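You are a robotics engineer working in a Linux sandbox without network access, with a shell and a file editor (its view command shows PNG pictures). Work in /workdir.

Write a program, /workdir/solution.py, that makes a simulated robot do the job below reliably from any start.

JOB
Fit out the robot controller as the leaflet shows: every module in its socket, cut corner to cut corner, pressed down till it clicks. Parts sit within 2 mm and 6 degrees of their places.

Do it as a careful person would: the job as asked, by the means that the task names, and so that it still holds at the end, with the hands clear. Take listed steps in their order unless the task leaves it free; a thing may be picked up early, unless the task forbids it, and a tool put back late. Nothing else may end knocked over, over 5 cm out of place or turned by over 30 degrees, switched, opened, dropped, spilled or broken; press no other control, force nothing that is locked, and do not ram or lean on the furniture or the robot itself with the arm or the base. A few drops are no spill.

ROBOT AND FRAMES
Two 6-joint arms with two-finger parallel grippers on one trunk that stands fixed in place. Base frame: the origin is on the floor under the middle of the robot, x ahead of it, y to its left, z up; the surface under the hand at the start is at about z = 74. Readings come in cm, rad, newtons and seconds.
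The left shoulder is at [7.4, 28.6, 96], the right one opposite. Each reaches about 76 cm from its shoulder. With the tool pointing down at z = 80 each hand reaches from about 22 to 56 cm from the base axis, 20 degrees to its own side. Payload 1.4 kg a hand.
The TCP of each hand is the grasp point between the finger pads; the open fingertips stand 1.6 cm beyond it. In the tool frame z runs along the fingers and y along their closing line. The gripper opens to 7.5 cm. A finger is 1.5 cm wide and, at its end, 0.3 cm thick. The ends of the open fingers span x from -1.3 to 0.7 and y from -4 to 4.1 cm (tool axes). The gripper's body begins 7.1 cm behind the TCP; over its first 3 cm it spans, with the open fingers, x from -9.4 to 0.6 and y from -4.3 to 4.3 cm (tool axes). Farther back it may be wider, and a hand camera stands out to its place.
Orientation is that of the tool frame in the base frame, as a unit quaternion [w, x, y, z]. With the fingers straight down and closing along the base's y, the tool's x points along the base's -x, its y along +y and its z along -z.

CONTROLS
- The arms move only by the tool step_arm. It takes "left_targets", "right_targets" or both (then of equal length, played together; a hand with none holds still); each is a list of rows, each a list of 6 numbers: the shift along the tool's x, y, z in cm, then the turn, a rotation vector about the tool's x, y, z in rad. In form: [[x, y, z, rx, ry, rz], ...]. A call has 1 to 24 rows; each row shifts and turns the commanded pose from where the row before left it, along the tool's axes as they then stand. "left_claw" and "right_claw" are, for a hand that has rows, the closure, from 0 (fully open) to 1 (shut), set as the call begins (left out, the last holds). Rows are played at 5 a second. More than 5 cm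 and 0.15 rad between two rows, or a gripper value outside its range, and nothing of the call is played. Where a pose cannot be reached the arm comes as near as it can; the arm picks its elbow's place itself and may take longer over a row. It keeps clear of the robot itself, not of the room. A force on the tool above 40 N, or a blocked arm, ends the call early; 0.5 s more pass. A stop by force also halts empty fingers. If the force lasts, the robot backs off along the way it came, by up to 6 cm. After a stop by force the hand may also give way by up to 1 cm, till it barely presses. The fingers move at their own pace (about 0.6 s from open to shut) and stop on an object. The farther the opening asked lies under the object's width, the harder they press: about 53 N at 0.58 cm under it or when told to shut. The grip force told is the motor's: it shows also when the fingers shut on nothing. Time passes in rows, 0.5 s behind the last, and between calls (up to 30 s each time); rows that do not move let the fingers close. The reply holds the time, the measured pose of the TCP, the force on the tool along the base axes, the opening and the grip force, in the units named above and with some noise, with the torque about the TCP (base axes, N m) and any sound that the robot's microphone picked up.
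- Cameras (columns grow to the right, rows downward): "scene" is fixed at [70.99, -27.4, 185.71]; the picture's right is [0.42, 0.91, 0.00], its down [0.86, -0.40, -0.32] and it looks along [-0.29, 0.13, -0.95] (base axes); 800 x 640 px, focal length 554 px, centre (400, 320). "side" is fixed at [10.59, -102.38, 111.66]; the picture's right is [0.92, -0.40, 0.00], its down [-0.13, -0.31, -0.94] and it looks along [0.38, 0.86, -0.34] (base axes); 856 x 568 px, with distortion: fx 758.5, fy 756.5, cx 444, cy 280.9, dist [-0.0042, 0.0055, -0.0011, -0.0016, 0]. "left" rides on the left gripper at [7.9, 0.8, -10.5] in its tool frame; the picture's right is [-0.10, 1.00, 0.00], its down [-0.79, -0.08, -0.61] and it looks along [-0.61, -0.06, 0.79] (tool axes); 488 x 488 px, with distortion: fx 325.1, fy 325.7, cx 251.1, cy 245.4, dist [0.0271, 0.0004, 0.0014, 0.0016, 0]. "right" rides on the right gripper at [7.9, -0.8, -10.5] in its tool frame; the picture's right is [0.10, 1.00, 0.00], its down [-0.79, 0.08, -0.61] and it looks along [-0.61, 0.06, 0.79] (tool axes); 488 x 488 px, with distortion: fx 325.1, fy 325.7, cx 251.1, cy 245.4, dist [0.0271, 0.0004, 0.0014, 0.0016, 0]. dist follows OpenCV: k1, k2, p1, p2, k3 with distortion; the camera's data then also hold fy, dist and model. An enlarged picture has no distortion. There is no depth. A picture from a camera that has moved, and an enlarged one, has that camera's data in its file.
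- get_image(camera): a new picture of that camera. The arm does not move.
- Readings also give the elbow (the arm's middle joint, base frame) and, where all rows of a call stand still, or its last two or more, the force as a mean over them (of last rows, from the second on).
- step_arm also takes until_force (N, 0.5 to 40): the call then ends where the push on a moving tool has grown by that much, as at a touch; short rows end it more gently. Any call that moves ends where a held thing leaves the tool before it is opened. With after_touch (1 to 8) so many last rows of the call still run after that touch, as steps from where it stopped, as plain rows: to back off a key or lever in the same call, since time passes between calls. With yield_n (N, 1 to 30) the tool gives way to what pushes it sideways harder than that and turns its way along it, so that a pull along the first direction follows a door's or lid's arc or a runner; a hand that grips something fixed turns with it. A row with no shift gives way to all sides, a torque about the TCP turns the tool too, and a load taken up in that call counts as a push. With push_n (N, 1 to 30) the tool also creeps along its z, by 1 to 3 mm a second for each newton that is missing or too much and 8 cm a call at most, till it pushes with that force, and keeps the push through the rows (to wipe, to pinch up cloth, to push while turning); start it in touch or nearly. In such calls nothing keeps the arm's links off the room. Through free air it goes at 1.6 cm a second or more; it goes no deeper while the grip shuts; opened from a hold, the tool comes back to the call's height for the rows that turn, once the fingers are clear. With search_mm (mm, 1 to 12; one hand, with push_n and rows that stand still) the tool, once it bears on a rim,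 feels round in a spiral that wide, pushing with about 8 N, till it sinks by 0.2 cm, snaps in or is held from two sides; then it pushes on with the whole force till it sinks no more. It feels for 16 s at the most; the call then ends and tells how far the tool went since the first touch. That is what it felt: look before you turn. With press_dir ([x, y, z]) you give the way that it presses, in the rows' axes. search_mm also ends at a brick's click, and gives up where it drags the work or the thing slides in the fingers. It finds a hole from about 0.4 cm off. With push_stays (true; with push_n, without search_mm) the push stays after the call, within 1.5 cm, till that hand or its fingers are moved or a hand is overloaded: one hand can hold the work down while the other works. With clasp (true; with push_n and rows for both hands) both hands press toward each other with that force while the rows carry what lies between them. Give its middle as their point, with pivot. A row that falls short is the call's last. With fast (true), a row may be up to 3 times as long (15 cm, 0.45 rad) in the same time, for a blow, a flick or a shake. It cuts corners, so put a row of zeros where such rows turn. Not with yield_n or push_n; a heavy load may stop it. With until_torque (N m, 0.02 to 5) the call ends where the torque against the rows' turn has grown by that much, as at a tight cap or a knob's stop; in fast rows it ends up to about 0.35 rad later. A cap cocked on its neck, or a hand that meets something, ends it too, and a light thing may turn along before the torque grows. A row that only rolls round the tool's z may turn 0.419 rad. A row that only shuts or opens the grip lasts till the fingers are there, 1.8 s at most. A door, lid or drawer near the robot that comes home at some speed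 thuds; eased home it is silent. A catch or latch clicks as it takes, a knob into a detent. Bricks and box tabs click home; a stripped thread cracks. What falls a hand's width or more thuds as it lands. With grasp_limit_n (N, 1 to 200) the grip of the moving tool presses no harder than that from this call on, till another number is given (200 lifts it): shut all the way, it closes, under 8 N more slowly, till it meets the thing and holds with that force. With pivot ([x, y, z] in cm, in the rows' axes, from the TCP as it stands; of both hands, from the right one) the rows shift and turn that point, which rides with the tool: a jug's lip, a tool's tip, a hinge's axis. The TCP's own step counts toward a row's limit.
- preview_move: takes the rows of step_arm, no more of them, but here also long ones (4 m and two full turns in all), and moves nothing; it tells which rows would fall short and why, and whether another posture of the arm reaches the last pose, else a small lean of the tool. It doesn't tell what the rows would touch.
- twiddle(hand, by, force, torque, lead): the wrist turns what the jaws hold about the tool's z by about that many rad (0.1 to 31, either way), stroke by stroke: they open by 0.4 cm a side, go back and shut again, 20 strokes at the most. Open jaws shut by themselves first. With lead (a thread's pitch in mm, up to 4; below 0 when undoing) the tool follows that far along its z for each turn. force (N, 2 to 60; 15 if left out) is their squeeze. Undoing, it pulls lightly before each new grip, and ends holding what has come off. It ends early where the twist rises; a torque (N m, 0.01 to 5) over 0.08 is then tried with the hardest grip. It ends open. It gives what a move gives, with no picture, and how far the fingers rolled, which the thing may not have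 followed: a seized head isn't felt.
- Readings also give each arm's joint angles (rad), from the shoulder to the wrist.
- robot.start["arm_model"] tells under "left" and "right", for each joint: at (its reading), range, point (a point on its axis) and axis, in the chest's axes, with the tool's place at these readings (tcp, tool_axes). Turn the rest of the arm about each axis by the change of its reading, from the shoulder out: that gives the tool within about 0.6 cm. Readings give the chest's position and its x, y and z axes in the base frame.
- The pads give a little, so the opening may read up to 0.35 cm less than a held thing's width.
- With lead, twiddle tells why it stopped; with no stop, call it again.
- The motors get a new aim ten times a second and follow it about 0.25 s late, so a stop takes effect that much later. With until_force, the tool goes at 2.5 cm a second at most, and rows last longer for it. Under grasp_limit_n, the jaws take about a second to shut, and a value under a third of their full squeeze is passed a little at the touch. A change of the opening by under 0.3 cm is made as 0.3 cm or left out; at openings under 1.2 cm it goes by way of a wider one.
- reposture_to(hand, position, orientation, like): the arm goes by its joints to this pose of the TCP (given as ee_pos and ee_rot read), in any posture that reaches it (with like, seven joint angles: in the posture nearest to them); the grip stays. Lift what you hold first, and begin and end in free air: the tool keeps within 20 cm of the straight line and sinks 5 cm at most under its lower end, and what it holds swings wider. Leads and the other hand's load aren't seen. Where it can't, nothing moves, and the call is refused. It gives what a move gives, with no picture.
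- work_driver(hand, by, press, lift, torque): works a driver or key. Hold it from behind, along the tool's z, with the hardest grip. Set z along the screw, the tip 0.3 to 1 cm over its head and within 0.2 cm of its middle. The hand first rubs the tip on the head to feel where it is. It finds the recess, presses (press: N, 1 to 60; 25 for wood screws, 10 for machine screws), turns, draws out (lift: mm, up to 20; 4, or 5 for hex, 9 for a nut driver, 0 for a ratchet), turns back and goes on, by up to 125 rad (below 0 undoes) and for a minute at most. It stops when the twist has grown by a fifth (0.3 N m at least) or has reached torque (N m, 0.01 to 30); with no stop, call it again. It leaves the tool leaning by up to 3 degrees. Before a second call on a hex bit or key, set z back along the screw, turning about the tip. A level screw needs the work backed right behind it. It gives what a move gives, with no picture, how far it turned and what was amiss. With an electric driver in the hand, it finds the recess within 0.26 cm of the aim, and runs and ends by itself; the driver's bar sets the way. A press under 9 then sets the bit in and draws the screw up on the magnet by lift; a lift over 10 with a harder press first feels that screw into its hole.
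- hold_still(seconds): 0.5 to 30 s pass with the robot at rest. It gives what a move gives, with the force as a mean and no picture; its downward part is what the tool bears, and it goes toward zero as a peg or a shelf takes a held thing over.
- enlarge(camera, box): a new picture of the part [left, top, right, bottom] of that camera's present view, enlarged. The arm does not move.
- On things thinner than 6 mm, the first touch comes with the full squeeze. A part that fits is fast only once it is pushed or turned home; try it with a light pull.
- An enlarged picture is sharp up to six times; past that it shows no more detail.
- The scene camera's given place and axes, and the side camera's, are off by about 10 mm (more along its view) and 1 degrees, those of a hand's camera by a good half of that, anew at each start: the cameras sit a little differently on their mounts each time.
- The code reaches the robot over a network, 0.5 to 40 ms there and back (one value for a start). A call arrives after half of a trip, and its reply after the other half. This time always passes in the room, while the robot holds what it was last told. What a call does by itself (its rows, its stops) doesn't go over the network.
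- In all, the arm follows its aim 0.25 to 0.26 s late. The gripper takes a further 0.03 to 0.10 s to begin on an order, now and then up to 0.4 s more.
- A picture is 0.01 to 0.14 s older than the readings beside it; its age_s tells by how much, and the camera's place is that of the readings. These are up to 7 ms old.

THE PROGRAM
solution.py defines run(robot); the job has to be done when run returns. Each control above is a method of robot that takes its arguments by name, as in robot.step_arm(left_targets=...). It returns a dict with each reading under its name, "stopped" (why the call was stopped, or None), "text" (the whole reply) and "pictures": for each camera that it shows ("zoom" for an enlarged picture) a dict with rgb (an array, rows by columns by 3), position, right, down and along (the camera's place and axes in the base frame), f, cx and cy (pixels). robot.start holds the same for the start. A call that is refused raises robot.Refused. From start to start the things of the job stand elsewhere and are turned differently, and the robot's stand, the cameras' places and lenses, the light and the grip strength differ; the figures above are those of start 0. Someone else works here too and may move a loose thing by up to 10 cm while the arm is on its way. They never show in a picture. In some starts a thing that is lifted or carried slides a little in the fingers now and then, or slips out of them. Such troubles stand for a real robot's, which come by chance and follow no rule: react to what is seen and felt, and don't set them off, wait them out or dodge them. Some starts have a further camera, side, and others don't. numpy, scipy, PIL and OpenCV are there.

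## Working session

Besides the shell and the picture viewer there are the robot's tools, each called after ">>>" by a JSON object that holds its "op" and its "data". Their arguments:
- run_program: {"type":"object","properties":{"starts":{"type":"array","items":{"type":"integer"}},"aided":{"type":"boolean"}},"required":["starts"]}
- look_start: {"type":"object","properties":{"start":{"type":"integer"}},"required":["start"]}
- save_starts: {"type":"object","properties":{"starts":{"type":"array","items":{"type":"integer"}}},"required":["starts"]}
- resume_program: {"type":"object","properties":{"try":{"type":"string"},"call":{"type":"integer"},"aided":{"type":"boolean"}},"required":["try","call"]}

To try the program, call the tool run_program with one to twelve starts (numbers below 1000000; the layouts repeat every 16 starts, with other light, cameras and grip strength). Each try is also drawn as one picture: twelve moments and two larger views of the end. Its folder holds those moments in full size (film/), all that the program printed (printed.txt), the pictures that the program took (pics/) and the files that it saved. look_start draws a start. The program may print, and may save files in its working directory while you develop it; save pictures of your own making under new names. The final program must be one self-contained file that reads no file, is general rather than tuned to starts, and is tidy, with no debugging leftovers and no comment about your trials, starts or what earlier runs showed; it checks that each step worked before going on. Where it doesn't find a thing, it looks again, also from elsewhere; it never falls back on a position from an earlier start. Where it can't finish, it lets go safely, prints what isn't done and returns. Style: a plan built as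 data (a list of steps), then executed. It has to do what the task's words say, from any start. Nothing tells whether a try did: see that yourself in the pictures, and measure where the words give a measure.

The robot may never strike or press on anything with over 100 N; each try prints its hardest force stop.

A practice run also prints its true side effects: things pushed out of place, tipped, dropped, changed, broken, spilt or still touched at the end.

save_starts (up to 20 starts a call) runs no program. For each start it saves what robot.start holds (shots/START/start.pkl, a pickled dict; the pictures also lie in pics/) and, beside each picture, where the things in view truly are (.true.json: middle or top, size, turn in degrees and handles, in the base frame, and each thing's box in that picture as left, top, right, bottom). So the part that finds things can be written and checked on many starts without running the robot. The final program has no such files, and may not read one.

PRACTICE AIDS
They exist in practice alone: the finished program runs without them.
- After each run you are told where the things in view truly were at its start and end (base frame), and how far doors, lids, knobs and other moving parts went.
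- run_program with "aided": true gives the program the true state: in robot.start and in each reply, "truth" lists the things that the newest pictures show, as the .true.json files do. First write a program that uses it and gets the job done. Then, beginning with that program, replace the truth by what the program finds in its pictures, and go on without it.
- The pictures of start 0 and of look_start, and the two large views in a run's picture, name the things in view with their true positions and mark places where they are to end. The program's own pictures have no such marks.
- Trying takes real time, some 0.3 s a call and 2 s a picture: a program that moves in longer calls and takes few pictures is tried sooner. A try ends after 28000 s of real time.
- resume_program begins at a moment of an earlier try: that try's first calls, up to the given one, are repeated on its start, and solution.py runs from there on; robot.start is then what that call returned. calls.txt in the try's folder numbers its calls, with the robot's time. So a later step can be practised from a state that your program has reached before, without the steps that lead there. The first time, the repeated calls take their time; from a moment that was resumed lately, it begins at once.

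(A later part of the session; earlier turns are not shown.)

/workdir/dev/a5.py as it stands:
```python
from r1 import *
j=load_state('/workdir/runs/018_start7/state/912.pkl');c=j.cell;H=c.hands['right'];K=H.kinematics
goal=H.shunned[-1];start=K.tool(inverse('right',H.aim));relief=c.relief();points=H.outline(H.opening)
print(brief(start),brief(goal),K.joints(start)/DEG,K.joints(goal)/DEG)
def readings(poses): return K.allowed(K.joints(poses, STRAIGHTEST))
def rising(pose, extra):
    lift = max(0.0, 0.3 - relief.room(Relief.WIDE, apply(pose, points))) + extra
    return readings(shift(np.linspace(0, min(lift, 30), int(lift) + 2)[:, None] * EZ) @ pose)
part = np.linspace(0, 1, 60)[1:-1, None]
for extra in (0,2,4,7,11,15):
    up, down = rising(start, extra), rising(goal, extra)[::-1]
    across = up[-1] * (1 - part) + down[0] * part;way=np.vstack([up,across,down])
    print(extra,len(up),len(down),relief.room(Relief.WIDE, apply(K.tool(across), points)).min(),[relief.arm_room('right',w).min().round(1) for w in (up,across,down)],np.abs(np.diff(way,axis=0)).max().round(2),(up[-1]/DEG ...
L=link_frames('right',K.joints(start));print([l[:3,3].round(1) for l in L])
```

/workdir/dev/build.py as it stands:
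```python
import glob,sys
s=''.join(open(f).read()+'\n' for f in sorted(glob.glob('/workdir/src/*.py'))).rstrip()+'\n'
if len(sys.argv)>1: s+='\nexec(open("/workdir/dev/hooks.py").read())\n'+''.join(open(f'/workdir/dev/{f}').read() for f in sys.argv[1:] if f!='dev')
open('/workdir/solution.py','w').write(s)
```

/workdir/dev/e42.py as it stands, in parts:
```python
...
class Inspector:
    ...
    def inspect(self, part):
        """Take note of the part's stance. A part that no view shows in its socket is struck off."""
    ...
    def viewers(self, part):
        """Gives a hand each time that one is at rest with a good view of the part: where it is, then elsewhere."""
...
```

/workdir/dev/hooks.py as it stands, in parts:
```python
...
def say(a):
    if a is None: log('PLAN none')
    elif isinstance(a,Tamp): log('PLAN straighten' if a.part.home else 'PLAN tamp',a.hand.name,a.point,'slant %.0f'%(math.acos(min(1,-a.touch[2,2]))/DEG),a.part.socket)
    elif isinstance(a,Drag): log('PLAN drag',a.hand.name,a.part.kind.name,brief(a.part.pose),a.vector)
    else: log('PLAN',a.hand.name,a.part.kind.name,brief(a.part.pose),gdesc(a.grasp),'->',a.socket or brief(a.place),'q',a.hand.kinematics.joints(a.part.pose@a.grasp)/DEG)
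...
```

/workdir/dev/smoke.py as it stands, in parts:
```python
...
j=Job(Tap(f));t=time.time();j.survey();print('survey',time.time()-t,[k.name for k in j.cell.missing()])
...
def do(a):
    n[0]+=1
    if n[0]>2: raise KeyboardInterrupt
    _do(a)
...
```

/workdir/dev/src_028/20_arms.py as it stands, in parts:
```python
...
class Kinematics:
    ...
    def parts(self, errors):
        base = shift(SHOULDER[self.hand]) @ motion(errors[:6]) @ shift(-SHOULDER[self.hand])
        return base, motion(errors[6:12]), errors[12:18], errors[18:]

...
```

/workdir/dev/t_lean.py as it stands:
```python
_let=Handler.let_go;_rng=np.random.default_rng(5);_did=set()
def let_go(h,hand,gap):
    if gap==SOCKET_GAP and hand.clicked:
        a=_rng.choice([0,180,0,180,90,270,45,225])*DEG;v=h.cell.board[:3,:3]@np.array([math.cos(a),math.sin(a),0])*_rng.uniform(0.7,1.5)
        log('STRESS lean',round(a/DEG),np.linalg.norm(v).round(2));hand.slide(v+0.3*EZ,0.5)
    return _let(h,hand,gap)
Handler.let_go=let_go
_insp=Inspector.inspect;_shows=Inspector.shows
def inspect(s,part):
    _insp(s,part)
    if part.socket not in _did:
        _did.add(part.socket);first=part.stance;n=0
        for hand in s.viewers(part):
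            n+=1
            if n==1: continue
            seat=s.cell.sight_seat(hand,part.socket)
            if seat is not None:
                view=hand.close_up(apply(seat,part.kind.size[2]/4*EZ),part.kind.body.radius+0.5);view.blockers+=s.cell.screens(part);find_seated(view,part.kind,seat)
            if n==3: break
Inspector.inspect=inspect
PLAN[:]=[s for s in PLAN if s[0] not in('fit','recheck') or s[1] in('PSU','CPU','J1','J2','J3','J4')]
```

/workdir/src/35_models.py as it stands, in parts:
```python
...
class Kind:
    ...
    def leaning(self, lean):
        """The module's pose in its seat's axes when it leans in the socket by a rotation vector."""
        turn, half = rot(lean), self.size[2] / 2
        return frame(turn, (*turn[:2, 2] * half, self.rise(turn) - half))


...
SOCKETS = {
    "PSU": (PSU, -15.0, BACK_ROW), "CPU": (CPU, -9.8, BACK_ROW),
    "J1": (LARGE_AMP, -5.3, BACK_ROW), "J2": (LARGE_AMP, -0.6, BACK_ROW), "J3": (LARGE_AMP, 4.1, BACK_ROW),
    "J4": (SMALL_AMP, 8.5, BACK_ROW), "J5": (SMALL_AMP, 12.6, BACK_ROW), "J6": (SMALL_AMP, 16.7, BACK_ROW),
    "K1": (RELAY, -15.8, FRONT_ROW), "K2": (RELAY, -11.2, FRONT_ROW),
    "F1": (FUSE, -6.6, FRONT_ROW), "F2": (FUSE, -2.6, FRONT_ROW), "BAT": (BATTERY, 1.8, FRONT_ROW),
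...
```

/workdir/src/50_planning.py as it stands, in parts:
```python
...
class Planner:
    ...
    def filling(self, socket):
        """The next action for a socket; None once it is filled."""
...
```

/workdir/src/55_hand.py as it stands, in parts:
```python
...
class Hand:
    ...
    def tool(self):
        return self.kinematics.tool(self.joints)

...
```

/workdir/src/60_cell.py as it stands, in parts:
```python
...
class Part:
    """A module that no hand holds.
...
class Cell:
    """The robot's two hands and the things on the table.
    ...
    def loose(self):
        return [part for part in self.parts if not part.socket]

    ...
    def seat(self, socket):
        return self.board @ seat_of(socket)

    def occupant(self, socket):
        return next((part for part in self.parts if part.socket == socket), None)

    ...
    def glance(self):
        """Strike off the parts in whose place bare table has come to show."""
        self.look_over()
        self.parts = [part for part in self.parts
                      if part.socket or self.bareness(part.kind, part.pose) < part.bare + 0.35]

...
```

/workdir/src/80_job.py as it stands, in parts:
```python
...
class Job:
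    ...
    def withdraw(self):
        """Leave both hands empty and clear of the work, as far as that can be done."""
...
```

```bash
cd /workdir && grep -n "UPRIGHT" src/*.py; cat src/50_planning.py; cat dev/smoke.py
```

```text
src/40_finding.py:8:UPRIGHT, LYING, ON_EDGE = np.eye(3), rot(-90 * DEG * EY), rot(-90 * DEG * EX)
src/40_finding.py:9:FLAT_TURNS = [rot(yaw * DEG * EZ) @ face for face in (LYING, UPRIGHT, ON_EDGE) for yaw in range(0, 180, 6)]
src/50_planning.py:87:        faces = [UPRIGHT, LYING, ON_EDGE]
src/60_cell.py:9:UPRIGHT = 0.13
src/60_cell.py:30:        return self.stance is not None and np.linalg.norm(self.stance[:3, 3]) < UPRIGHT

# ---------------------------------------------------------------- choosing grasps and places

PAD = np.array([(x, 0, z) for z in np.arange(-1.9, TIP, 0.2) for x in np.arange(-2.9, FRONT, 0.2)
                if x > np.interp(-z, -FINGER[:, 0], FINGER[:, 1])])
TIP_CORNERS = np.array([(FRONT, 0, TIP), (-0.4, 0, TIP)])
APPROACHES = [quarter + angle for quarter in (0, 90, 180, 270)
              for angle in (0, 10, 20, 30, 35, 40, 45, 50, 55, 60, 70, 80)]
TABLE_GAP, SOCKET_GAP = 1.2, 0.7
MOVE_COST = 4.0


class Grasps:
    """Ways to hold a module, as poses of the tool in the module's axes."""

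    def __init__(self, kind, poses):
        poses = np.array(poses)
        widths = np.round(np.abs(poses[:, :3, 1])) @ kind.size
        pads = apply(poses, PAD)
        sides = poses[:, None, :3, 1] * (widths[:, None, None] / 2 - 0.03)
        touch = np.minimum(kind.body.gap(pads + sides) < 0, kind.body.gap(pads - sides) < 0)
        areas = touch.sum(1) * 0.04 + 1e-6
        self.kind, self.poses = kind, poses
        self.middles = np.sum(pads * touch[..., None], 1) * 0.04 / areas[:, None]
        self.costs = (np.where(areas > 0.3, 0.8 / areas, 9) + np.clip(2 * (widths + 1.0 - WIDEST), 0, None)
                      + np.linalg.norm(self.middles, axis=1) * kind.size.prod() / 400)
        self.points = {gap: [apply(poses, np.array([points(min(width + gap, WIDEST)) for width in widths]))
                             for points in (finger_points, body_points)] for gap in (TABLE_GAP, SOCKET_GAP)}

    def holding(self, hands, relief, pose, spots=None, gap=TABLE_GAP, least=0.0):
        """What it costs each hand to hold the module so, at pose, shifted to each spot: [hand, grasp, spot]."""
        if spots is None:
            spots = np.round(pose[None, :3, 3] * (1, 1, 0))
            pose = shift(-spots[0]) @ pose
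        costs = np.full((len(hands), len(self.poses), len(spots)), np.inf, np.float32)
        tools = pose @ self.poses
        fingers, body = (apply(pose, points) for points in self.points[gap])
        which = np.flatnonzero((np.abs(tools[:, 2, 1]) < 0.6) & (tools[:, 2, 2] < -0.3)
                               & (body[..., 2].min(1) > TABLE + 0.4))
        room = relief.rooms(Relief.COARSE, body[which], spots)
        grasp, spot = np.nonzero((room > least) & (relief.rooms(Relief.FINE, fingers[which], spots) > 0))
        crowding = 0.6 * np.clip(1 - room[grasp, spot] / 1.5, 0, 1) + 4 * np.abs(tools[which[grasp], 2, 1])
        tools = tools[which[grasp]]
        tools[:, :3, 3] += spots[spot]
        for index, hand in enumerate(hands):
            near = np.flatnonzero(np.linalg.norm(tools[:, :2, 3] - SHOULDER[hand.name][:2], axis=1) < 75)
            joints = hand.kinematics.joints(tools[near], rough=True)
            cost = hand.kinematics.strain(joints, least * 5 * DEG) + hand.dislike(tools[near])
            near, joints, cost = (each[np.isfinite(cost)] for each in (near, joints, cost))
            above = hand.kinematics.joints(shift(3 * EZ) @ tools[near], rough=True)
            clear = np.isfinite(hand.kinematics.strain(above, -2 * DEG)) & (relief.arm_room(hand.name, joints) > 0)
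            costs[index, which[grasp[near]], spot[near]] = np.where(clear, cost + crowding[near], np.inf)
        return costs

    def seating(self, hands, relief, seat):
        """What it costs each hand to press the module home, held so: [hand, grasp]."""
        tilts = np.arccos(np.clip(-self.poses[:, 2, 2], -1, 1))
        costs = self.holding(hands, relief, seat, gap=SOCKET_GAP)[..., 0] + (tilts / (30 * DEG)) ** 2
        return np.where(tilts < 46 * DEG, costs + np.linalg.norm(self.middles[:, :2], axis=1), np.inf)


@functools.cache
def grasps_of(kind):
    half, poses = kind.size / 2, []
    for axis, sign, angle, variant in itertools.product(range(3), (1, -1), APPROACHES, (0, 1)):
        across, along = [each for each in np.eye(3) if not each[axis]]
        way = math.cos(angle * DEG) * across + math.sin(angle * DEG) * along
        turn = np.column_stack([np.cross(sign * np.eye(3)[axis], way), sign * np.eye(3)[axis], way])
        if axis == 0:
            spot, beyond = (half[2] - (1.4, 0.9)[variant]) * EZ, (1.5, 1.0)[variant]
        else:
            spot, beyond = -variant * np.sign(round(way @ along, 6)) * min(2.0, half @ along - 0.9) * along, 1.5
        low, high = 0.2 - half + (SOCKET_DEPTH + 0.1) * EZ * (axis == 0), half - 0.2
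        pose = frame(turn, spot + (beyond - TIP) * way - 0.1 * turn[:, 0])
        corners, steep = apply(pose, TIP_CORNERS), np.abs(way) > 0.3
        over = ((corners - np.where(way > 0, high, low))[:, steep] / way[steep]).max()
        entry = ((spot + np.sign(way) * half)[steep] / way[steep]).min()
        poses.append(shift(-max(0.0, over, entry + beyond - 3.3) * way) @ pose)
    return Grasps(kind, poses)


class Routes:
    """The cheapest ways to bring a module to its seat, setting it down on the way as often as it takes."""

    def __init__(self, grasps, hands, relief, direct, spots, drawbacks, present):
        self.grasps, self.hands, self.spots, self.direct = grasps, hands, spots, direct
        faces = [UPRIGHT, LYING, ON_EDGE]
        faces += [present] * all(face[2] @ present[2] < 0.9 for face in faces)
        self.turns = [resting(grasps.kind, rot(yaw * DEG * EZ) @ face, (0, 0))
                      for face in faces for yaw in range(0, 360, 30)]
        self.holds = np.full(self.direct.shape + (len(self.turns), len(spots)), np.inf, np.float32)
        for index, turn in enumerate(self.turns):
            footprint = apply(turn, grasps.kind.skin) * (1, 1, 0) + TABLE * EZ
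            free = np.flatnonzero(relief.rooms(Relief.WIDE, footprint, spots) > -2)
            self.holds[:, :, index, free] = grasps.holding(hands, relief, turn, spots[free], least=0.25)
        self.extra = drawbacks + 0.4 * np.array([abs(turn[2, 1]) for turn in self.turns])[:, None]
        self.onward = self.direct
        for _ in range(4):
            self.values = (self.holds + self.taking()[..., None, None].astype(np.float32)).min((0, 1))
            self.onward = np.minimum(self.direct, self.setting_down().min((2, 3)))

    def taking(self):
        """What it costs from here on, once a hand takes the module by a grasp."""
        return self.onward + self.grasps.costs + MOVE_COST

    def setting_down(self, dead_end=np.inf):
        """What it costs from here on, once the module is set down: [hand, grasp, turn, spot]."""
        return self.holds + (np.minimum(self.values, dead_end) + self.extra).astype(np.float32)

    def place(self, costs):
        turn, spot = np.unravel_index(costs.argmin(), costs.shape)
        return shift(self.spots[spot]) @ self.turns[turn]


@dataclass
class Carry:
    """Take a part by a grasp and bring it to a pose on the table, or into a socket."""
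    part: object
    hand: object
    grasp: np.ndarray
    place: np.ndarray = None
    socket: str = ""


@dataclass
class Drag:
    """Pull a part over the table with the shut fingertips on its top."""
    part: object
    hand: object
    touch: np.ndarray
    vector: np.ndarray


@dataclass
class Tamp:
    """Press a part that stands in its socket home, or upright, with the shut fingertips on a point of its top."""
    part: object
    hand: object
    touch: np.ndarray
    point: np.ndarray


def touches(hand, point):
    """Poses of the tool in which the tip of the shut fingers is at a point, each with a cost for its slant."""
    out = point - SHOULDER[hand.name]
    for swing, tilt, roll in itertools.product((0, -30, 30, -60, 60), (0, 15, 30, 42, 52, 60), (0, 90, -90)):
        touch = tool_pose(None, math.atan2(out[1], out[0]) / DEG + swing, tilt, 0, roll)
        tip = apply(touch, TIP_CORNERS)
        yield shift(point - tip[tip[:, 2] < tip[:, 2].min() + 0.05].mean(0)) @ touch, tilt / 60


def plan_drag(part, routes, relief, inset):
    """The drag after which the part is easiest to take, or at least nearer; None if there is none."""
    kind, hands, middle = part.kind, routes.hands, part.pose[:3, 3]
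    vectors = np.array([far * np.array([math.cos(a), math.sin(a), 0]) for far in (4, 7, 11, 16, 22)
                        for a in np.arange(24) * 15 * DEG])
    skin = apply(part.pose, kind.skin)
    core = skin - 0.45 * unit((skin - middle) * (1, 1, 0))
    core = core[relief.room(Relief.FINE, core[:, None]) > -0.5]
    if len(core):
        sweep = np.linspace(0, 1, 16)[1:, None, None, None] * vectors[:, None]
        vectors = vectors[relief.room(Relief.FINE, core + sweep).min(0) > -0.5]
    vectors = vectors[inset(middle + vectors) > 5]
    if not len(vectors):
        return None
    ends, here = middle * (1, 1, 0) + vectors, shift(-middle * (1, 1, 0)) @ settled(kind, part.pose)
    ease = [(routes.grasps.holding(hands, relief, frame(rot(yaw * DEG * EZ)) @ here, ends, least=0.25)
             + routes.taking()[..., None]).min((0, 1)) for yaw in (-20, 0, 20)]
    reach = np.min([np.linalg.norm(ends[:, :2] - SHOULDER[name][:2], axis=1) for name in HANDS], 0)
    costs = np.minimum(ease, 30 + 0.3 * np.abs(reach - 42)).mean(0) + 0.12 * np.linalg.norm(vectors, axis=1)
    best, spread = (np.inf, None), kind.size[np.abs(here[2, :3]) < 0.7].min() / 2 - 0.7
    for hand, (inward, ahead) in itertools.product(hands, ((0, 0), (1, 0), (0, 1))):
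        aside = max(spread, 0) * (inward * unit((SHOULDER[hand.name] - middle) * (1, 1, 0)) + ahead * EX)
        for touch, slant in touches(hand, top_at(kind, part.pose, middle + aside)):
            tools = shift(np.linspace(0, 1, 7)[:, None, None] * vectors) @ touch
            effort = hand.kinematics.strain(hand.kinematics.joints(tools, rough=True), -2 * DEG).max(0)
            if np.isfinite(effort).any():
                effort += hand.dislike(touch) + 0.6 * np.linalg.norm(aside) + slant
                total = np.where(relief.hand_room(tools, 0).min(0) > 0.3, costs + effort, np.inf)
                if total.min() < best[0]:
                    best = (total.min(), Drag(part, hand, inv(part.pose) @ touch, vectors[total.argmin()]))
    return best[1]


class Planner:
    """Says what to do next to get a part into a socket."""

    def __init__(self, cell):
        self.cell, self.hands, self.can_wait = cell, list(cell.hands.values()), []

    def spots(self, clear_of=()):
        """Places to set a part down, each with a cost for being far from the board or near the table's edge."""
        board = self.cell.board[:3, 3]
        spots = grid(np.arange(23.0, board[0] + 8, 3), np.arange(-57.0, 58, 3), [0])
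        spots = spots[self.cell.inset(spots) > 7]
        for part in clear_of:
            spots = spots[np.linalg.norm(spots[:, :2] - part.pose[:2, 3], axis=1) > 19]
        brink = np.clip(19 - self.cell.inset(spots), 0, None)
        return spots, 0.02 * np.linalg.norm(spots[:, :2] - board[:2], axis=1) + 0.04 * brink ** 2

    def next_socket(self, kind):
        return next(name for name in self.cell.empty() if SOCKETS[name][0] is kind)

    def filled(self, *without):
        """The relief as it will be with the board full."""
        return Relief([(SOCKETS[name][0].body, self.cell.seat(name)) for name in self.cell.empty()],
                      self.cell.relief(*without))

    def routes(self, part, clear_of=(), grasps=None, later=False):
        grasps, relief = grasps or grasps_of(part.kind), self.cell.relief(part)
        direct = grasps.seating(self.hands, relief, self.cell.seat(self.next_socket(part.kind)))
        return Routes(grasps, self.hands, self.filled(part) if later else relief, direct,
                      *self.spots(clear_of), settled(part.kind, part.pose)[:3, :3])

    def starts(self, part, relief):
        """The cost of each grasp where the part now is. From under the robot's deck it cannot be lifted."""
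        costs = grasps_of(part.kind).holding(self.hands, relief, part.pose)[..., 0]
        return costs + (np.inf if self.cell.under_deck(part) else 0)

    def filling(self, socket):
        """The next action for a socket; None once it is filled."""
        if part := self.cell.occupant(socket):
            return None if part.upright or self.cell.tamps[socket] >= (8 if part.home else 4) else self.tamping(part)
        kind, seat = SOCKETS[socket][0], self.cell.seat(socket)
        grasps, options = grasps_of(kind), []
        for part in self.cell.loose():
            if part.kind is kind:
                relief = self.cell.relief(part)
                starts = self.starts(part, relief)
                options.append((part, starts, starts + grasps.costs + grasps.seating(self.hands, relief, seat)))
        if not options:
            raise Deadlock(f"no {kind.name} is found")
        part, starts, direct = min(options, key=lambda option: (option[2].min(), option[1].min()))
        if direct.min() > 8:
            routes = self.routes(part)
            totals = starts + routes.taking() - MOVE_COST
            if not np.isfinite(totals.min()):
                if action := self.freeing(part, routes):
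                    return action
                self.cell.parts.remove(part)
                raise Deadlock(f"the {kind.name} is out of reach")
            if totals.min() < direct.min() - 0.5:
                hand, grasp = np.unravel_index(totals.argmin(), totals.shape)
                place = routes.place(routes.setting_down()[hand, grasp])
                return Carry(part, self.hands[hand], grasps.poses[grasp], place)
        hand, grasp = np.unravel_index(direct.argmin(), direct.shape)
        return Carry(part, self.hands[hand], grasps.poses[grasp], socket=socket)

    def tamping(self, part):
        """A press on the middle of a part's top, or on the raised side of one that has clicked but leans."""
        relief, options, point = self.cell.relief(part), [], part.kind.size[2] / 2 * EZ
        if part.home:
            point = point - unit(part.stance[:3, 2] * (1, 1, 0)) * (part.kind.size / 2 - 0.5)
        for hand in self.hands:
            for touch, slant in touches(hand, apply(part.pose, point)):
                if relief.hand_room(touch, 0) > 0.3:
                    effort = hand.kinematics.strain(hand.kinematics.joints(touch)) + hand.dislike(touch)
                    options.append((effort + 3 * slant, hand, inv(part.pose) @ touch))
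        cost, hand, touch = min(options, key=lambda option: option[0], default=(np.inf, None, None))
        if not np.isfinite(cost):
            raise Trouble(f"no finger reaches the top of the {part.kind.name}")
        return Tamp(part, hand, touch, point)

    def tidying(self):
        """An action for a part that lies on or against something, or that the filled board would put out of reach."""
        def place_on_board(part):
            return apply(inv(self.cell.board), part.pose[:3, 3])

        for part in sorted(self.cell.loose(), key=lambda part: -abs(place_on_board(part)[0])):
            (x, y, _), flat = place_on_board(part), rests_flat(part.kind, part.pose)
            if part in self.can_wait or (flat and (y < 0 or abs(x) > 30)):
                continue
            routes = self.routes(part, later=True)
            if flat and (self.starts(part, self.filled(part)) + routes.taking()).min() < 3 * MOVE_COST + 8:
                self.can_wait.append(part)
            elif action := self.aside(part, routes) or self.freeing(part, routes):
                return action
        return None

    def aside(self, part, routes):
        """Take a part to where it is best placed for its own turn; None if it cannot be taken."""
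        places = routes.setting_down(40)
        totals = self.starts(part, self.cell.relief(part)) + routes.grasps.costs + places.min((2, 3))
        if not np.isfinite(totals.min()):
            return None
        hand, grasp = np.unravel_index(totals.argmin(), totals.shape)
        return Carry(part, self.hands[hand], routes.grasps.poses[grasp], routes.place(places[hand, grasp]))

    def unloading(self, hand):
        """Where to set down what a hand holds."""
        kind, held = hand.load
        routes = self.routes(Part(kind, hand.tool @ held), grasps=Grasps(kind, [*grasps_of(kind).poses, inv(held)]))
        places = routes.setting_down(40)[self.hands.index(hand), -1]
        if not np.isfinite(places.min()):
            raise Trouble(f"there is no place for the {kind.name}")
        return routes.place(places)

    def freeing(self, part, routes):
        """No grasp leads on from where the part is: clear a neighbour away or drag the part, if either can be done."""
        drag = plan_drag(part, routes, self.cell.relief(part), self.cell.inset)
        distances = {other: apart(other.pose, part.pose)[0] for other in self.cell.loose() if other is not part}
        others = sorted((other for other in distances if distances[other] < 18), key=distances.get)
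        helpful = [other for other in others
                   if np.isfinite((self.starts(part, self.cell.relief(part, other)) + routes.taking()).min())]
        for other in helpful + ([] if drag else others):
            action = self.aside(other, self.routes(other, [part], later=True))
            if action:
                return action
        for other in others:
            drag = drag or plan_drag(other, self.routes(other, [part]), self.cell.relief(other), self.cell.inset)
        return drag
import sys,os,pickle,glob,copy
sys.path.insert(0,'/workdir/dev');os.chdir('/tmp/smoke')
for _f in sorted(glob.glob('/workdir/src/*.py')): exec(compile(open(_f).read(),_f,'exec'))
exec(open('/workdir/dev/hooks.py').read())
class Fake:
    class Refused(Exception): pass
    def __init__(s,st):
        s.start=pickle.load(open(f'/workdir/shots/{st}/start.pkl','rb'));s.r={k:v for k,v in s.start.items() if k!='pictures'};s.r['stopped']=None;s.r['text']='clock'
        s.pics=s.start['pictures'];s.pose={};s.mount={}
        for h in HANDS:
            w,x,y,z=s.r[h+'_ee_rot'];s.pose[h]=frame(Rotation.from_quat((x,y,z,w)).as_matrix(),s.r[h+'_ee_pos']);s.mount[h]=inv(s.pose[h])@camera_pose(s.pics[h])
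    def reply(s):
        for h in HANDS:
            x,y,z,w=Rotation.from_matrix(s.pose[h][:3,:3]).as_quat();s.r[h+'_ee_rot']=[w,x,y,z];s.r[h+'_ee_pos']=s.pose[h][:3,3].tolist()
        return dict(s.r)
    def step_arm(s,**kw):
        for h in HANDS:
            for row in kw.get(h+'_targets',[]):
                assert np.linalg.norm(row[:3])<=5 and np.linalg.norm(row[3:])<=.15,row
                s.pose[h]=s.pose[h]@motion(np.array(row))
            if h+'_claw' in kw: s.r[h+'_opening']=7.5*(1-kw[h+'_claw'])
        return s.reply()
    def reposture_to(s,**kw): return s.reply()
    def pic(s,camera):
        p=dict(s.pics[camera])
        if camera in HANDS:
            c=s.pose[camera]@s.mount[camera];p.update(position=c[:3,3],right=c[:3,0],down=c[:3,1],along=c[:3,2])
        return p
    def get_image(s,camera): return dict(s.reply(),pictures={camera:s.pic(camera)})
    def enlarge(s,camera,box):
        p=s.pic(camera);l,t,r,b=box;H,W=p['rgb'].shape[:2];assert 0<=l<r<=W and 0<=t<b<=H,box
        k=W/(r-l);p['rgb']=cv2.resize(p['rgb'][t:b,l:r],None,fx=k,fy=k,interpolation=cv2.INTER_CUBIC);p.update(f=p['f']*k,cx=(p['cx']-l)*k,cy=(p['cy']-t)*k,dist=None)
        return dict(s.reply(),pictures={'zoom':p})
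f=Fake(int(sys.argv[1]))
# a scene picture with the arms parked
import json
d=f'/workdir/runs/018_start{sys.argv[1]}/pics';first=sorted(glob.glob(d+'/*scene.png'))[1];print(first)
f.pics['scene']=dict(f.pics['scene'],rgb=np.array(Image.open(first).convert('RGB')))
j=Job(Tap(f));t=time.time();j.survey();print('survey',time.time()-t,[k.name for k in j.cell.missing()])
for h in j.cell.hands.values(): h.kinematics.sightings=[(h.joints,h.tool,np.eye(6))]
j.cell.glance();Seeker.seek=lambda s:None;print(j.seeker.part_at(PSU,j.cell.seat('PSU')).socket)
t=time.time();j.seeker.seek();print('seek',time.time()-t,[k.name for k in j.cell.missing()])
n=[0];_do=j.do
def do(a):
    n[0]+=1
    if n[0]>2: raise KeyboardInterrupt
    _do(a)
j.do=do
try: j.fit("PSU")
except (Trouble,KeyboardInterrupt) as e: print(repr(e))
j.withdraw()
```

```bash
cd /workdir && sed -i 's/^UPRIGHT = 0.13/LEAN_LIMIT = 0.13/; s/\[:3, 3\]) < UPRIGHT/[:3, 3]) < LEAN_LIMIT/' src/60_cell.py && grep -n "LEAN_LIMIT" src/*.py
cat > dev/dups.py <<'E'
import ast,glob,collections
c=collections.Counter()
for f in sorted(glob.glob('/workdir/src/*.py')):
    for n in ast.parse(open(f).read()).body:
        if isinstance(n,(ast.FunctionDef,ast.ClassDef)):
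            c[n.name]+=1
            if isinstance(n,ast.ClassDef):
                for m in n.body:
                    if isinstance(m,ast.FunctionDef): c[n.name+'.'+m.name]+=1
        elif isinstance(n,ast.Assign):
            for t in n.targets:
                for x in ast.walk(t):
                    if isinstance(x,ast.Name): c[x.id]+=1
print('dups',[k for k,v in c.items() if v>1])
E
python dev/dups.py
python - <<'E'
s=open('/workdir/dev/smoke.py').read()
s=s[:s.index("j.cell.glance();")]+'''
c=j.cell
for name in list(SOCKETS)[:8]:
    kind=SOCKETS[name][0];c.parts.remove(next(p for p in c.loose() if p.kind is kind));c.parts.append(Part(kind,c.seat(name),name,home=True))
Cell.sight_seat=lambda s,h,k:s.seat(k)
for name in ('PSU','J3','J6'):
    p=c.occupant(name);t=time.time()
    print(name,[ (h.name,h.tool[:3,3].round(0)) for h in j.inspector.viewers(p)],time.time()-t)
    for lean in ((0.06,0,0),(0,0.06,0),(0,-.06,0)):
        p.stance=p.kind.leaning(np.array(lean));print(p.stance[:3,3],p.upright)
        a=j.planner.filling(name);say(a);print(a.point,a.hand.name);j.do(a)
    try: j.inspector.inspect(p);print(p.stance)
    except Trouble as e: print(e);c.parts.append(p)
j.withdraw()
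'''
open('/workdir/dev/smoke2.py','w').write(s)
E
mkdir -p /tmp/smoke && timeout 550 python dev/smoke2.py 3; grep -E "SEATED|straighten" /tmp/smoke/log.txt
```

```text
src/60_cell.py:9:LEAN_LIMIT = 0.13
src/60_cell.py:30:        return self.stance is not None and np.linalg.norm(self.stance[:3, 3]) < LEAN_LIMIT
dups []
/workdir/runs/018_start3/pics/004_scene.png
survey 52.78545832633972 []
PSU [('left', array([51.,  5., 90.]))] 0.27423667907714844
[ 0.   -0.19  0.2 ] False
[0.  3.1 3.2] left
[0.19 0.   0.11] False
[-1.5  0.   3.2] left
[-0.19 -0.    0.11] False
[1.5 0.  3.2] left
the power supply is not seen in PSU
J3 [('right', array([ 54., -16.,  90.])), ('right', array([ 51., -16.,  90.])), ('right', array([ 51., -15.,  90.]))] 0.12355279922485352
[ 0.   -0.21  0.2 ] False
[0.  3.1 3.5] right
[0.21 0.   0.07] False
[-0.8  0.   3.5] right
[-0.21 -0.    0.07] False
[0.8 0.  3.5] right
the large amplifier is not seen in J3
J6 [('right', array([ 53., -28.,  89.])), ('right', array([ 53., -28.,  89.])), ('right', array([ 52., -27.,  89.])), ('right', array([ 52., -27.,  89.]))] 0.08542537689208984
[ 0.   -0.17  0.17] False
[0.  2.5 2.8] right
[0.17 0.   0.05] False
[-0.5  0.   2.8] right
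[-0.17 -0.    0.05] False
[0.5 0.  2.8] right
the small amplifier is not seen in J6
[37 0] PLAN straighten left [0.  3.1 3.2] slant 15 PSU
[37 0] PLAN straighten left [0.  3.1 3.2] slant 15 PSU
[48 0] PLAN straighten left [-1.5  0.   3.2] slant 15 PSU
[48 0] PLAN straighten left [-1.5  0.   3.2] slant 15 PSU
[60 0] PLAN straighten left [1.5 0.  3.2] slant 15 PSU
[60 0] PLAN straighten left [1.5 0.  3.2] slant 15 PSU
[76 0]   SEATED PSU 0.02 172 [0.22 0.1  0.23] [-1.72  4.03 -0.  ] off 0.33 eye [  2. -10.  20.] None
[88 0] PLAN straighten right [0.  3.1 3.5] slant 15 J3
[88 0] PLAN straighten right [0.  3.1 3.5] slant 15 J3
[99 0] PLAN straighten right [-0.8  0.   3.5] slant 0 J3
[99 0] PLAN straighten right [-0.8  0.   3.5] slant 0 J3
[111 0] PLAN straighten right [0.8 0.  3.5] slant 0 J3
[111 0] PLAN straighten right [0.8 0.  3.5] slant 0 J3
[125 0]   SEATED J3 0.1 141 [0.1  0.04 0.04] [-0.67  1.7  -0.08] off 0.13 eye [ 8.  3. 18.] None
[130 0]   SEATED J3 0.26 150 [-0.1  -0.04  0.04] [ 0.41 -1.7  -0.05] off 0.12 eye [-6. -5. 22.] None
[134 0]   SEATED J3 0.12 166 [-0.22 -0.11  0.18] [ 1.8  -3.72  0.07] off 0.31 eye [-5. -9. 21.] None
[139 0]   SEATED J3 0.05 159 [0.25 0.02 0.08] [-0.33  4.06 -0.03] off 0.27 eye [ 8. -1. 22.] None
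[151 0] PLAN straighten right [0.  2.5 2.8] slant 0 J6
[151 0] PLAN straighten right [0.  2.5 2.8] slant 0 J6
[162 0] PLAN straighten right [-0.5  0.   2.8] slant 0 J6
[162 0] PLAN straighten right [-0.5  0.   2.8] slant 0 J6
[174 0] PLAN straighten right [0.5 0.  2.8] slant 0 J6
[174 0] PLAN straighten right [0.5 0.  2.8] slant 0 J6
[188 0]   SEATED J6 0.19 155 [ 0.11 -0.09  0.1 ] [1.8  2.25 0.02] off 0.18 eye [ 8.  1. 17.] None
[192 0]   SEATED J6 0.03 167 [0.17 0.09 0.14] [-1.78  3.53 -0.03] off 0.24 eye [-4. -7. 21.] None
[196 0]   SEATED J6 0.05 150 [-0.09 -0.11  0.12] [ 2.12 -1.8   0.04] off 0.19 eye [-7. -3. 21.] None
[200 0]   SEATED J6 0.04 183 [0.19 0.08 0.14] [-1.72  3.99 -0.  ] off 0.25 eye [ 5. -7. 21.] None
[204 0]   SEATED J6 0.05 165 [ 0.21 -0.    0.05] [ 0.07  4.2  -0.02] off 0.21 eye [ 7. -3. 21.] None
```

```bash
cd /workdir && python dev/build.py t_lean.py
```

```text
(no output)
```

>>> {"op": "run_program", "data": {"starts": [137,140,132,135,139,141], "aided": true}}

```text
start 137: the program ran to its end; ended at 896 s after 718 calls; force stops 0; side effects: none; picture: runs/030_start137/film.png
truly, at the start (base frame, cm): power supply middle [66.5, 45.3, 76.0], turned -29.0 degrees; processor module middle [34.7, -33.4, 75.0], turned -9.0 degrees; large amplifier middle [61.9, 30.2, 75.3], turned -32.0 degrees; small amplifier middle [59.6, -32.8, 75.0], turned -85.0 degrees; large amplifier middle [48.3, 55.5, 75.3], turned 113.0 degrees; small amplifier middle [49.2, -33.3, 75.0], turned -78.0 degrees; large amplifier middle [33.4, 36.0, 75.3], turned -79.0 degrees; small amplifier middle [31.3, -17.9, 75.0], turned -23.0 degrees; safety relay middle [45.9, 42.1, 75.1], turned 42.0 degrees; fuse carrier middle [45.5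, 33.4, 74.7], turned -84.0 degrees; safety relay middle [55.2, 43.9, 75.1], turned 2.0 degrees; fuse carrier middle [31.4, 9.4, 74.7], turned 0.0 degrees; backup battery middle [44.6, -22.5, 75.2], turned -164.0 degrees; green terminal block middle [33.6, -4.4, 74.9], turned -90.0 degrees; red terminal block middle [69.0, -38.4, 74.9], turned 135.0 degrees; grey terminal block middle [46.9, -47.1, 74.9], turned 7.0 degrees
truly, at the end (base frame, cm): power supply middle [54.1, 20.0, 78.5], turned -90.0 degrees; processor module middle [54.1, 14.8, 78.4], turned -90.0 degrees; large amplifier middle [54.2, 0.8, 78.8], turned -90.0 degrees; small amplifier middle [59.6, -32.8, 75.0], turned -85.0 degrees; large amplifier middle [54.1, 5.5, 78.7], turned -90.0 degrees; small amplifier middle [54.1, -3.5, 78.0], turned -91.0 degrees; large amplifier middle [54.1, 10.3, 78.7], turned -90.0 degrees; small amplifier middle [31.3, -17.9, 75.0], turned -23.0 degrees; safety relay middle [45.9, 42.1, 75.1], turned 42.0 degrees; fuse carrier middle [45.5, 33.4, 74.7], turned -84.0 degrees; safety relay middle [55.2, 43.9, 75.1], turned 2.0 degrees; fuse carrier middle [31.4, 9.4, 74.7], turned 0.0 degrees; backup battery middle [44.6, -22.5, 75.2], turned -164.0 degrees; green terminal block middle [33.6, -4.4, 74.9], turned -90.0 degrees; red terminal block middle [69.0, -38.4, 74.9], turned 135.0 degrees; grey terminal block middle [46.9, -47.1, 74.9], turned 7.0 degrees
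J3: the left arm was stopped on its way.
J3: the large amplifier lies otherwise than planned for.
Not clicked home and upright: J5, J6, K1, K2, F1, F2, BAT, X1, X2, X3.

start 140: the program ran to its end; ended at 2396 s after 1405 calls; force stops 1, the hardest at 54 N; side effects: none; picture: runs/030_start140/film.png
truly, at the start (base frame, cm): power supply middle [46.5, 52.6, 76.0], turned -71.0 degrees; processor module middle [55.3, -23.1, 75.0], turned 35.0 degrees; large amplifier middle [33.4, 9.0, 75.3], turned 58.0 degrees; small amplifier middle [36.7, -2.1, 75.0], turned -6.0 degrees; large amplifier middle [61.5, 35.6, 75.3], turned -154.0 degrees; small amplifier middle [37.9, -20.7, 75.0], turned 28.0 degrees; large amplifier middle [57.2, 49.3, 75.3], turned 168.0 degrees; small amplifier middle [76.5, -32.1, 75.0], turned 56.0 degrees; safety relay middle [65.5, 51.8, 75.1], turned -135.0 degrees; fuse carrier middle [52.7, 30.6, 74.7], turned 29.0 degrees; safety relay middle [26.4, 33.7, 75.1], turned -54.0 degrees; fuse carrier middle [44.5, 28.6, 74.7], turned -151.0 degrees; backup battery middle [47.7, -48.1, 75.2], turned 50.0 degrees; green terminal block middle [54.9, -36.3, 74.9], turned -102.0 degrees; red terminal block middle [59.3, -31.6, 74.9], turned 170.0 degrees; grey terminal block middle [41.7, -30.1, 74.9], turned -119.0 degrees
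truly, at the end (base frame, cm): power supply middle [59.1, 20.0, 78.4], turned -90.0 degrees; processor module middle [59.2, 14.7, 78.5], turned -90.0 degrees; large amplifier middle [59.1, 10.3, 78.7], turned -90.0 degrees; small amplifier middle [36.7, -2.1, 75.0], turned -6.0 degrees; large amplifier middle [59.1, 0.9, 78.7], turned -90.0 degrees; small amplifier middle [59.1, -3.5, 78.0], turned -90.0 degrees; large amplifier middle [59.1, 5.6, 78.7], turned -90.0 degrees; small amplifier middle [76.5, -32.1, 75.0], turned 56.0 degrees; safety relay middle [65.5, 51.8, 75.1], turned -135.0 degrees; fuse carrier middle [52.7, 30.6, 74.7], turned 29.0 degrees; safety relay middle [26.4, 33.7, 75.1], turned -54.0 degrees; fuse carrier middle [44.5, 28.6, 74.7], turned -151.0 degrees; backup battery middle [47.7, -48.1, 75.2], turned 50.0 degrees; green terminal block middle [54.9, -36.3, 74.9], turned -102.0 degrees; red terminal block middle [59.3, -31.6, 74.9], turned 170.0 degrees; grey terminal block middle [41.7, -30.1, 74.9], turned -119.0 degrees
J1: the left arm was stopped on its way.
J1: the large amplifier is not seen in J1.
J1: the large amplifier does not click in J1.
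J1: the large amplifier does not click in J1.
J1: the large amplifier does not click in J1.
J1: the large amplifier does not click in J1.
J2: the large amplifier is not seen in J2.
J2: the large amplifier does not click in J2.
J2: the right arm was stopped on its way.
J2: the large amplifier does not click in J2.
J2: the large amplifier does not click in J2.
J2: the large amplifier does not click in J2.
J2: the right arm was stopped on its way.
J3: the large amplifier is not seen in J3.
J3: the large amplifier does not click in J3.
J3: the large amplifier does not click in J3.
J3: the large amplifier does not click in J3.
J3: the large amplifier does not click in J3.
J4: the small amplifier is not seen in J4.
J4: the small amplifier does not click in J4.
J4: the small amplifier does not click in J4.
J4: the small amplifier does not click in J4.
J4: the small amplifier does not click in J4.
Not clicked home and upright: J1, J2, J3, J4, J5, J6, K1, K2, F1, F2, BAT, X1, X2, X3.

start 132: the program ran to its end; ended at 1464 s after 948 calls; force stops 0; side effects: none; picture: runs/030_start132/film.png
truly, at the start (base frame, cm): power supply middle [42.1, 29.4, 76.0], turned 146.0 degrees; processor module middle [50.3, -26.2, 75.0], turned -44.0 degrees; large amplifier middle [56.0, 26.8, 77.5], turned -83.0 degrees; small amplifier middle [52.9, -36.2, 75.0], turned 64.0 degrees; large amplifier middle [51.3, 34.8, 75.3], turned 6.0 degrees; small amplifier middle [36.5, -23.1, 75.0], turned 106.0 degrees; large amplifier middle [64.5, 35.8, 75.3], turned -10.0 degrees; small amplifier middle [30.6, -37.4, 75.0], turned -64.0 degrees; safety relay middle [61.1, 58.2, 75.1], turned 77.0 degrees; fuse carrier middle [23.1, 34.2, 74.7], turned 72.0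 degrees; safety relay middle [32.0, 36.3, 75.1], turned -156.0 degrees; fuse carrier middle [31.2, 11.6, 74.7], turned 167.0 degrees; backup battery middle [64.3, -31.5, 75.2], turned -111.0 degrees; green terminal block middle [53.8, -44.0, 74.9], turned -108.0 degrees; red terminal block middle [38.8, -10.3, 74.9], turned -135.0 degrees; grey terminal block middle [74.8, -37.3, 74.9], turned -9.0 degrees
truly, at the end (base frame, cm): power supply middle [54.1, 20.0, 78.4], turned -90.0 degrees; processor module middle [54.1, 14.7, 78.5], turned -90.0 degrees; large amplifier middle [54.1, 10.3, 78.7], turned -90.0 degrees; small amplifier middle [54.1, -3.5, 78.0], turned -90.0 degrees; large amplifier middle [54.1, 5.5, 78.7], turned -90.0 degrees; small amplifier middle [36.5, -23.1, 75.0], turned 106.0 degrees; large amplifier middle [54.1, 0.9, 78.7], turned -90.0 degrees; small amplifier middle [30.6, -37.4, 75.0], turned -64.0 degrees; safety relay middle [61.1, 58.2, 75.1], turned 77.0 degrees; fuse carrier middle [23.1, 34.2, 74.7], turned 72.0 degrees; safety relay middle [32.0, 36.3, 75.1], turned -156.0 degrees; fuse carrier middle [31.2, 11.6, 74.7], turned 167.0 degrees; backup battery middle [64.3, -31.5, 75.2], turned -111.0 degrees; green terminal block middle [53.8, -44.0, 74.9], turned -108.0 degrees; red terminal block middle [38.8, -10.3, 74.9], turned -135.0 degrees; grey terminal block middle [74.8, -37.3, 74.9], turned -9.0 degrees
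J1: the large amplifier is not seen in J1.
J1: the large amplifier does not click in J1.
J1: the large amplifier does not click in J1.
J1: the large amplifier does not click in J1.
J1: the large amplifier does not click in J1.
J2: a module has slipped out of the left hand.
J3: a module has slipped out of the left hand.
Not clicked home and upright: J1, J5, J6, K1, K2, F1, F2, BAT, X1, X2, X3.

start 135: the program ran to its end; ended at 1392 s after 890 calls; force stops 0; side effects: none; picture: runs/030_start135/film.png
truly, at the start (base frame, cm): power supply middle [47.4, 52.4, 76.0], turned 32.0 degrees; processor module middle [44.4, -53.4, 75.0], turned 24.0 degrees; large amplifier middle [61.2, 20.3, 75.3], turned -127.0 degrees; small amplifier middle [29.6, -45.3, 75.0], turned 9.0 degrees; large amplifier middle [47.0, 22.0, 75.3], turned -34.0 degrees; small amplifier middle [55.3, -48.1, 75.0], turned -141.0 degrees; large amplifier middle [65.2, 37.0, 75.3], turned -159.0 degrees; small amplifier middle [68.3, -39.0, 75.0], turned -117.0 degrees; safety relay middle [29.2, 9.2, 75.1], turned 71.0 degrees; fuse carrier middle [53.0, 29.7, 74.7], turned -98.0 degrees; safety relay middle [34.1, 38.7, 75.1], turned -96.0 degrees; fuse carrier middle [38.2, 22.1, 74.7], turned 157.0 degrees; backup battery middle [32.6, -7.5, 75.2], turned 22.0 degrees; green terminal block middle [32.9, -31.8, 74.9], turned 88.0 degrees; red terminal block middle [42.7, -29.3, 74.9], turned 172.0 degrees; grey terminal block middle [32.6, -21.0, 74.9], turned 34.0 degrees
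truly, at the end (base frame, cm): power supply middle [54.1, 10.0, 78.4], turned -90.0 degrees; processor module middle [54.1, 4.8, 78.4], turned -90.0 degrees; large amplifier middle [54.1, -4.4, 78.7], turned -90.0 degrees; small amplifier middle [54.1, -13.5, 78.0], turned -90.0 degrees; large amplifier middle [54.1, 0.3, 78.7], turned -90.0 degrees; small amplifier middle [55.3, -48.1, 75.0], turned -141.0 degrees; large amplifier middle [54.2, -9.1, 78.8], turned -90.0 degrees; small amplifier middle [68.3, -39.0, 75.0], turned -117.0 degrees; safety relay middle [29.2, 9.2, 75.1], turned 71.0 degrees; fuse carrier middle [53.0, 29.7, 74.7], turned -98.0 degrees; safety relay middle [34.1, 38.7, 75.1], turned -96.0 degrees; fuse carrier middle [38.2, 22.1, 74.7], turned 157.0 degrees; backup battery middle [32.6, -7.5, 75.2], turned 22.0 degrees; green terminal block middle [32.9, -31.8, 74.9], turned 88.0 degrees; red terminal block middle [42.7, -29.3, 74.9], turned 172.0 degrees; grey terminal block middle [32.6, -21.0, 74.9], turned 34.0 degrees
PSU: the power supply is not seen in PSU.
PSU: the power supply does not click in PSU.
PSU: the power supply does not click in PSU.
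PSU: the power supply does not click in PSU.
PSU: the power supply does not click in PSU.
Not clicked home and upright: PSU, J5, J6, K1, K2, F1, F2, BAT, X1, X2, X3.

start 139: the program ran to its end; ended at 2383 s after 1460 calls; force stops 0; side effects: none; picture: runs/030_start139/film.png
truly, at the start (base frame, cm): power supply middle [51.8, 27.3, 76.0], turned -138.0 degrees; processor module middle [65.4, -32.9, 75.0], turned -7.0 degrees; large amplifier middle [44.0, 43.5, 75.3], turned -65.0 degrees; small amplifier middle [37.9, 1.8, 75.0], turned 122.0 degrees; large amplifier middle [76.6, 35.2, 75.3], turned -126.0 degrees; small amplifier middle [49.5, -27.7, 75.0], turned -90.0 degrees; large amplifier middle [70.1, 52.8, 75.3], turned -83.0 degrees; small amplifier middle [34.4, -9.8, 75.0], turned -81.0 degrees; safety relay middle [71.7, 22.1, 75.1], turned -67.0 degrees; fuse carrier middle [57.2, 37.9, 74.7], turned 148.0 degrees; safety relay middle [40.1, 19.8, 75.1], turned -2.0 degrees; fuse carrier middle [64.4, 26.3, 74.7], turned -113.0 degrees; backup battery middle [57.0, -34.1, 75.2], turned 166.0 degrees; green terminal block middle [40.7, -32.2, 74.9], turned 58.0 degrees; red terminal block middle [60.6, -47.0, 74.9], turned -82.0 degrees; grey terminal block middle [36.8, -50.4, 74.9], turned 115.0 degrees
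truly, at the end (base frame, cm): power supply middle [59.1, 15.0, 78.4], turned -90.0 degrees; processor module middle [59.1, 9.8, 78.4], turned -90.0 degrees; large amplifier middle [59.1, 5.3, 78.7], turned -90.0 degrees; small amplifier middle [59.1, -8.5, 78.0], turned -90.0 degrees; large amplifier middle [59.1, -4.1, 78.7], turned -90.0 degrees; small amplifier middle [49.5, -27.7, 75.0], turned -90.0 degrees; large amplifier middle [59.1, 0.6, 78.7], turned -90.0 degrees; small amplifier middle [34.4, -9.8, 75.0], turned -81.0 degrees; safety relay middle [68.0, 22.0, 75.1], turned -80.0 degrees; fuse carrier middle [57.2, 37.9, 74.7], turned 148.0 degrees; safety relay middle [40.1, 19.8, 75.1], turned -2.0 degrees; fuse carrier middle [64.4, 26.3, 74.7], turned -113.0 degrees; backup battery middle [57.0, -34.1, 75.2], turned 166.0 degrees; green terminal block middle [40.7, -32.2, 74.9], turned 58.0 degrees; red terminal block middle [60.6, -47.0, 74.9], turned -82.0 degrees; grey terminal block middle [36.8, -50.4, 74.9], turned 115.0 degrees
PSU: the power supply needed a closer look.
PSU: the power supply is not seen in PSU.
PSU: the power supply does not click in PSU.
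PSU: the power supply does not click in PSU.
PSU: the power supply does not click in PSU.
PSU: the power supply does not click in PSU.
CPU: the processor module is not seen in CPU.
CPU: the processor module does not click in CPU.
CPU: the processor module does not click in CPU.
CPU: the processor module does not click in CPU.
CPU: the processor module does not click in CPU.
J1: the large amplifier is not seen in J1.
J1: the large amplifier does not click in J1.
J1: the large amplifier does not click in J1.
J1: the right arm was stopped on its way.
J1: the large amplifier does not click in J1.
J1: the large amplifier does not click in J1.
J2: the large amplifier is not seen in J2.
J2: the large amplifier does not click in J2.
J2: the large amplifier does not click in J2.
J2: the right arm was stopped on its way.
J2: the large amplifier does not click in J2.
J2: the right arm was stopped on its way.
J2: the large amplifier does not click in J2.
Not clicked home and upright: PSU, CPU, J1, J2, J5, J6, K1, K2, F1, F2, BAT, X1, X2, X3.

start 141: the program ran to its end; ended at 1829 s after 1158 calls; force stops 0; side effects: none; picture: runs/030_start141/film.png
truly, at the start (base frame, cm): power supply middle [71.4, 33.9, 76.0], turned 108.0 degrees; processor module middle [54.6, -56.4, 75.0], turned 129.0 degrees; large amplifier middle [33.4, -16.0, 75.3], turned 92.0 degrees; small amplifier middle [33.2, -45.0, 75.0], turned -120.0 degrees; large amplifier middle [26.3, 20.3, 75.3], turned 107.0 degrees; small amplifier middle [31.8, -27.8, 75.0], turned 62.0 degrees; large amplifier middle [51.7, 23.5, 75.3], turned 49.0 degrees; small amplifier middle [31.2, -56.2, 75.0], turned -34.0 degrees; safety relay middle [39.2, 23.2, 75.1], turned 139.0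 degrees; fuse carrier middle [52.3, 35.4, 74.7], turned -48.0 degrees; safety relay middle [64.9, 46.0, 75.1], turned -92.0 degrees; fuse carrier middle [58.5, 14.3, 74.7], turned -79.0 degrees; backup battery middle [59.6, -35.3, 75.2], turned -139.0 degrees; green terminal block middle [48.9, -35.6, 74.9], turned 32.0 degrees; red terminal block middle [58.2, -46.2, 74.9], turned -65.0 degrees; grey terminal block middle [44.3, -60.0, 74.9], turned 133.0 degrees
truly, at the end (base frame, cm): power supply middle [54.1, 5.0, 78.4], turned -90.0 degrees; processor module middle [54.1, -0.3, 78.5], turned -90.0 degrees; large amplifier middle [54.1, -4.7, 78.8], turned -90.0 degrees; small amplifier middle [33.2, -45.0, 75.0], turned -120.0 degrees; large amplifier middle [54.1, -14.1, 78.7], turned -90.0 degrees; small amplifier middle [31.8, -27.8, 75.0], turned 62.0 degrees; large amplifier middle [54.1, -9.4, 78.7], turned -90.0 degrees; small amplifier middle [54.1, -18.5, 78.0], turned -90.0 degrees; safety relay middle [39.2, 23.2, 75.1], turned 139.0 degrees; fuse carrier middle [52.3, 35.4, 74.7], turned -48.0 degrees; safety relay middle [64.9, 46.0, 75.1], turned -92.0 degrees; fuse carrier middle [58.5, 14.3, 74.7], turned -79.0 degrees; backup battery middle [59.6, -35.3, 75.2], turned -139.0 degrees; green terminal block middle [48.9, -35.6, 74.9], turned 32.0 degrees; red terminal block middle [58.2, -46.2, 74.9], turned -65.0 degrees; grey terminal block middle [44.3, -60.0, 74.9], turned 133.0 degrees
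J2: the large amplifier is not seen in J2.
J2: the large amplifier does not click in J2.
J2: the large amplifier does not click in J2.
J2: the large amplifier does not click in J2.
J2: the large amplifier does not click in J2.
J3: the large amplifier is not seen in J3.
J3: the large amplifier does not click in J3.
J3: the large amplifier does not click in J3.
J3: the large amplifier does not click in J3.
J3: the large amplifier does not click in J3.
J4: the small amplifier is not seen in J4.
J4: the small amplifier does not click in J4.
J4: the small amplifier does not click in J4.
J4: the small amplifier does not click in J4.
J4: the small amplifier does not click in J4.
Not clicked home and upright: J2, J3, J4, J5, J6, K1, K2, F1, F2, BAT, X1, X2, X3.
```

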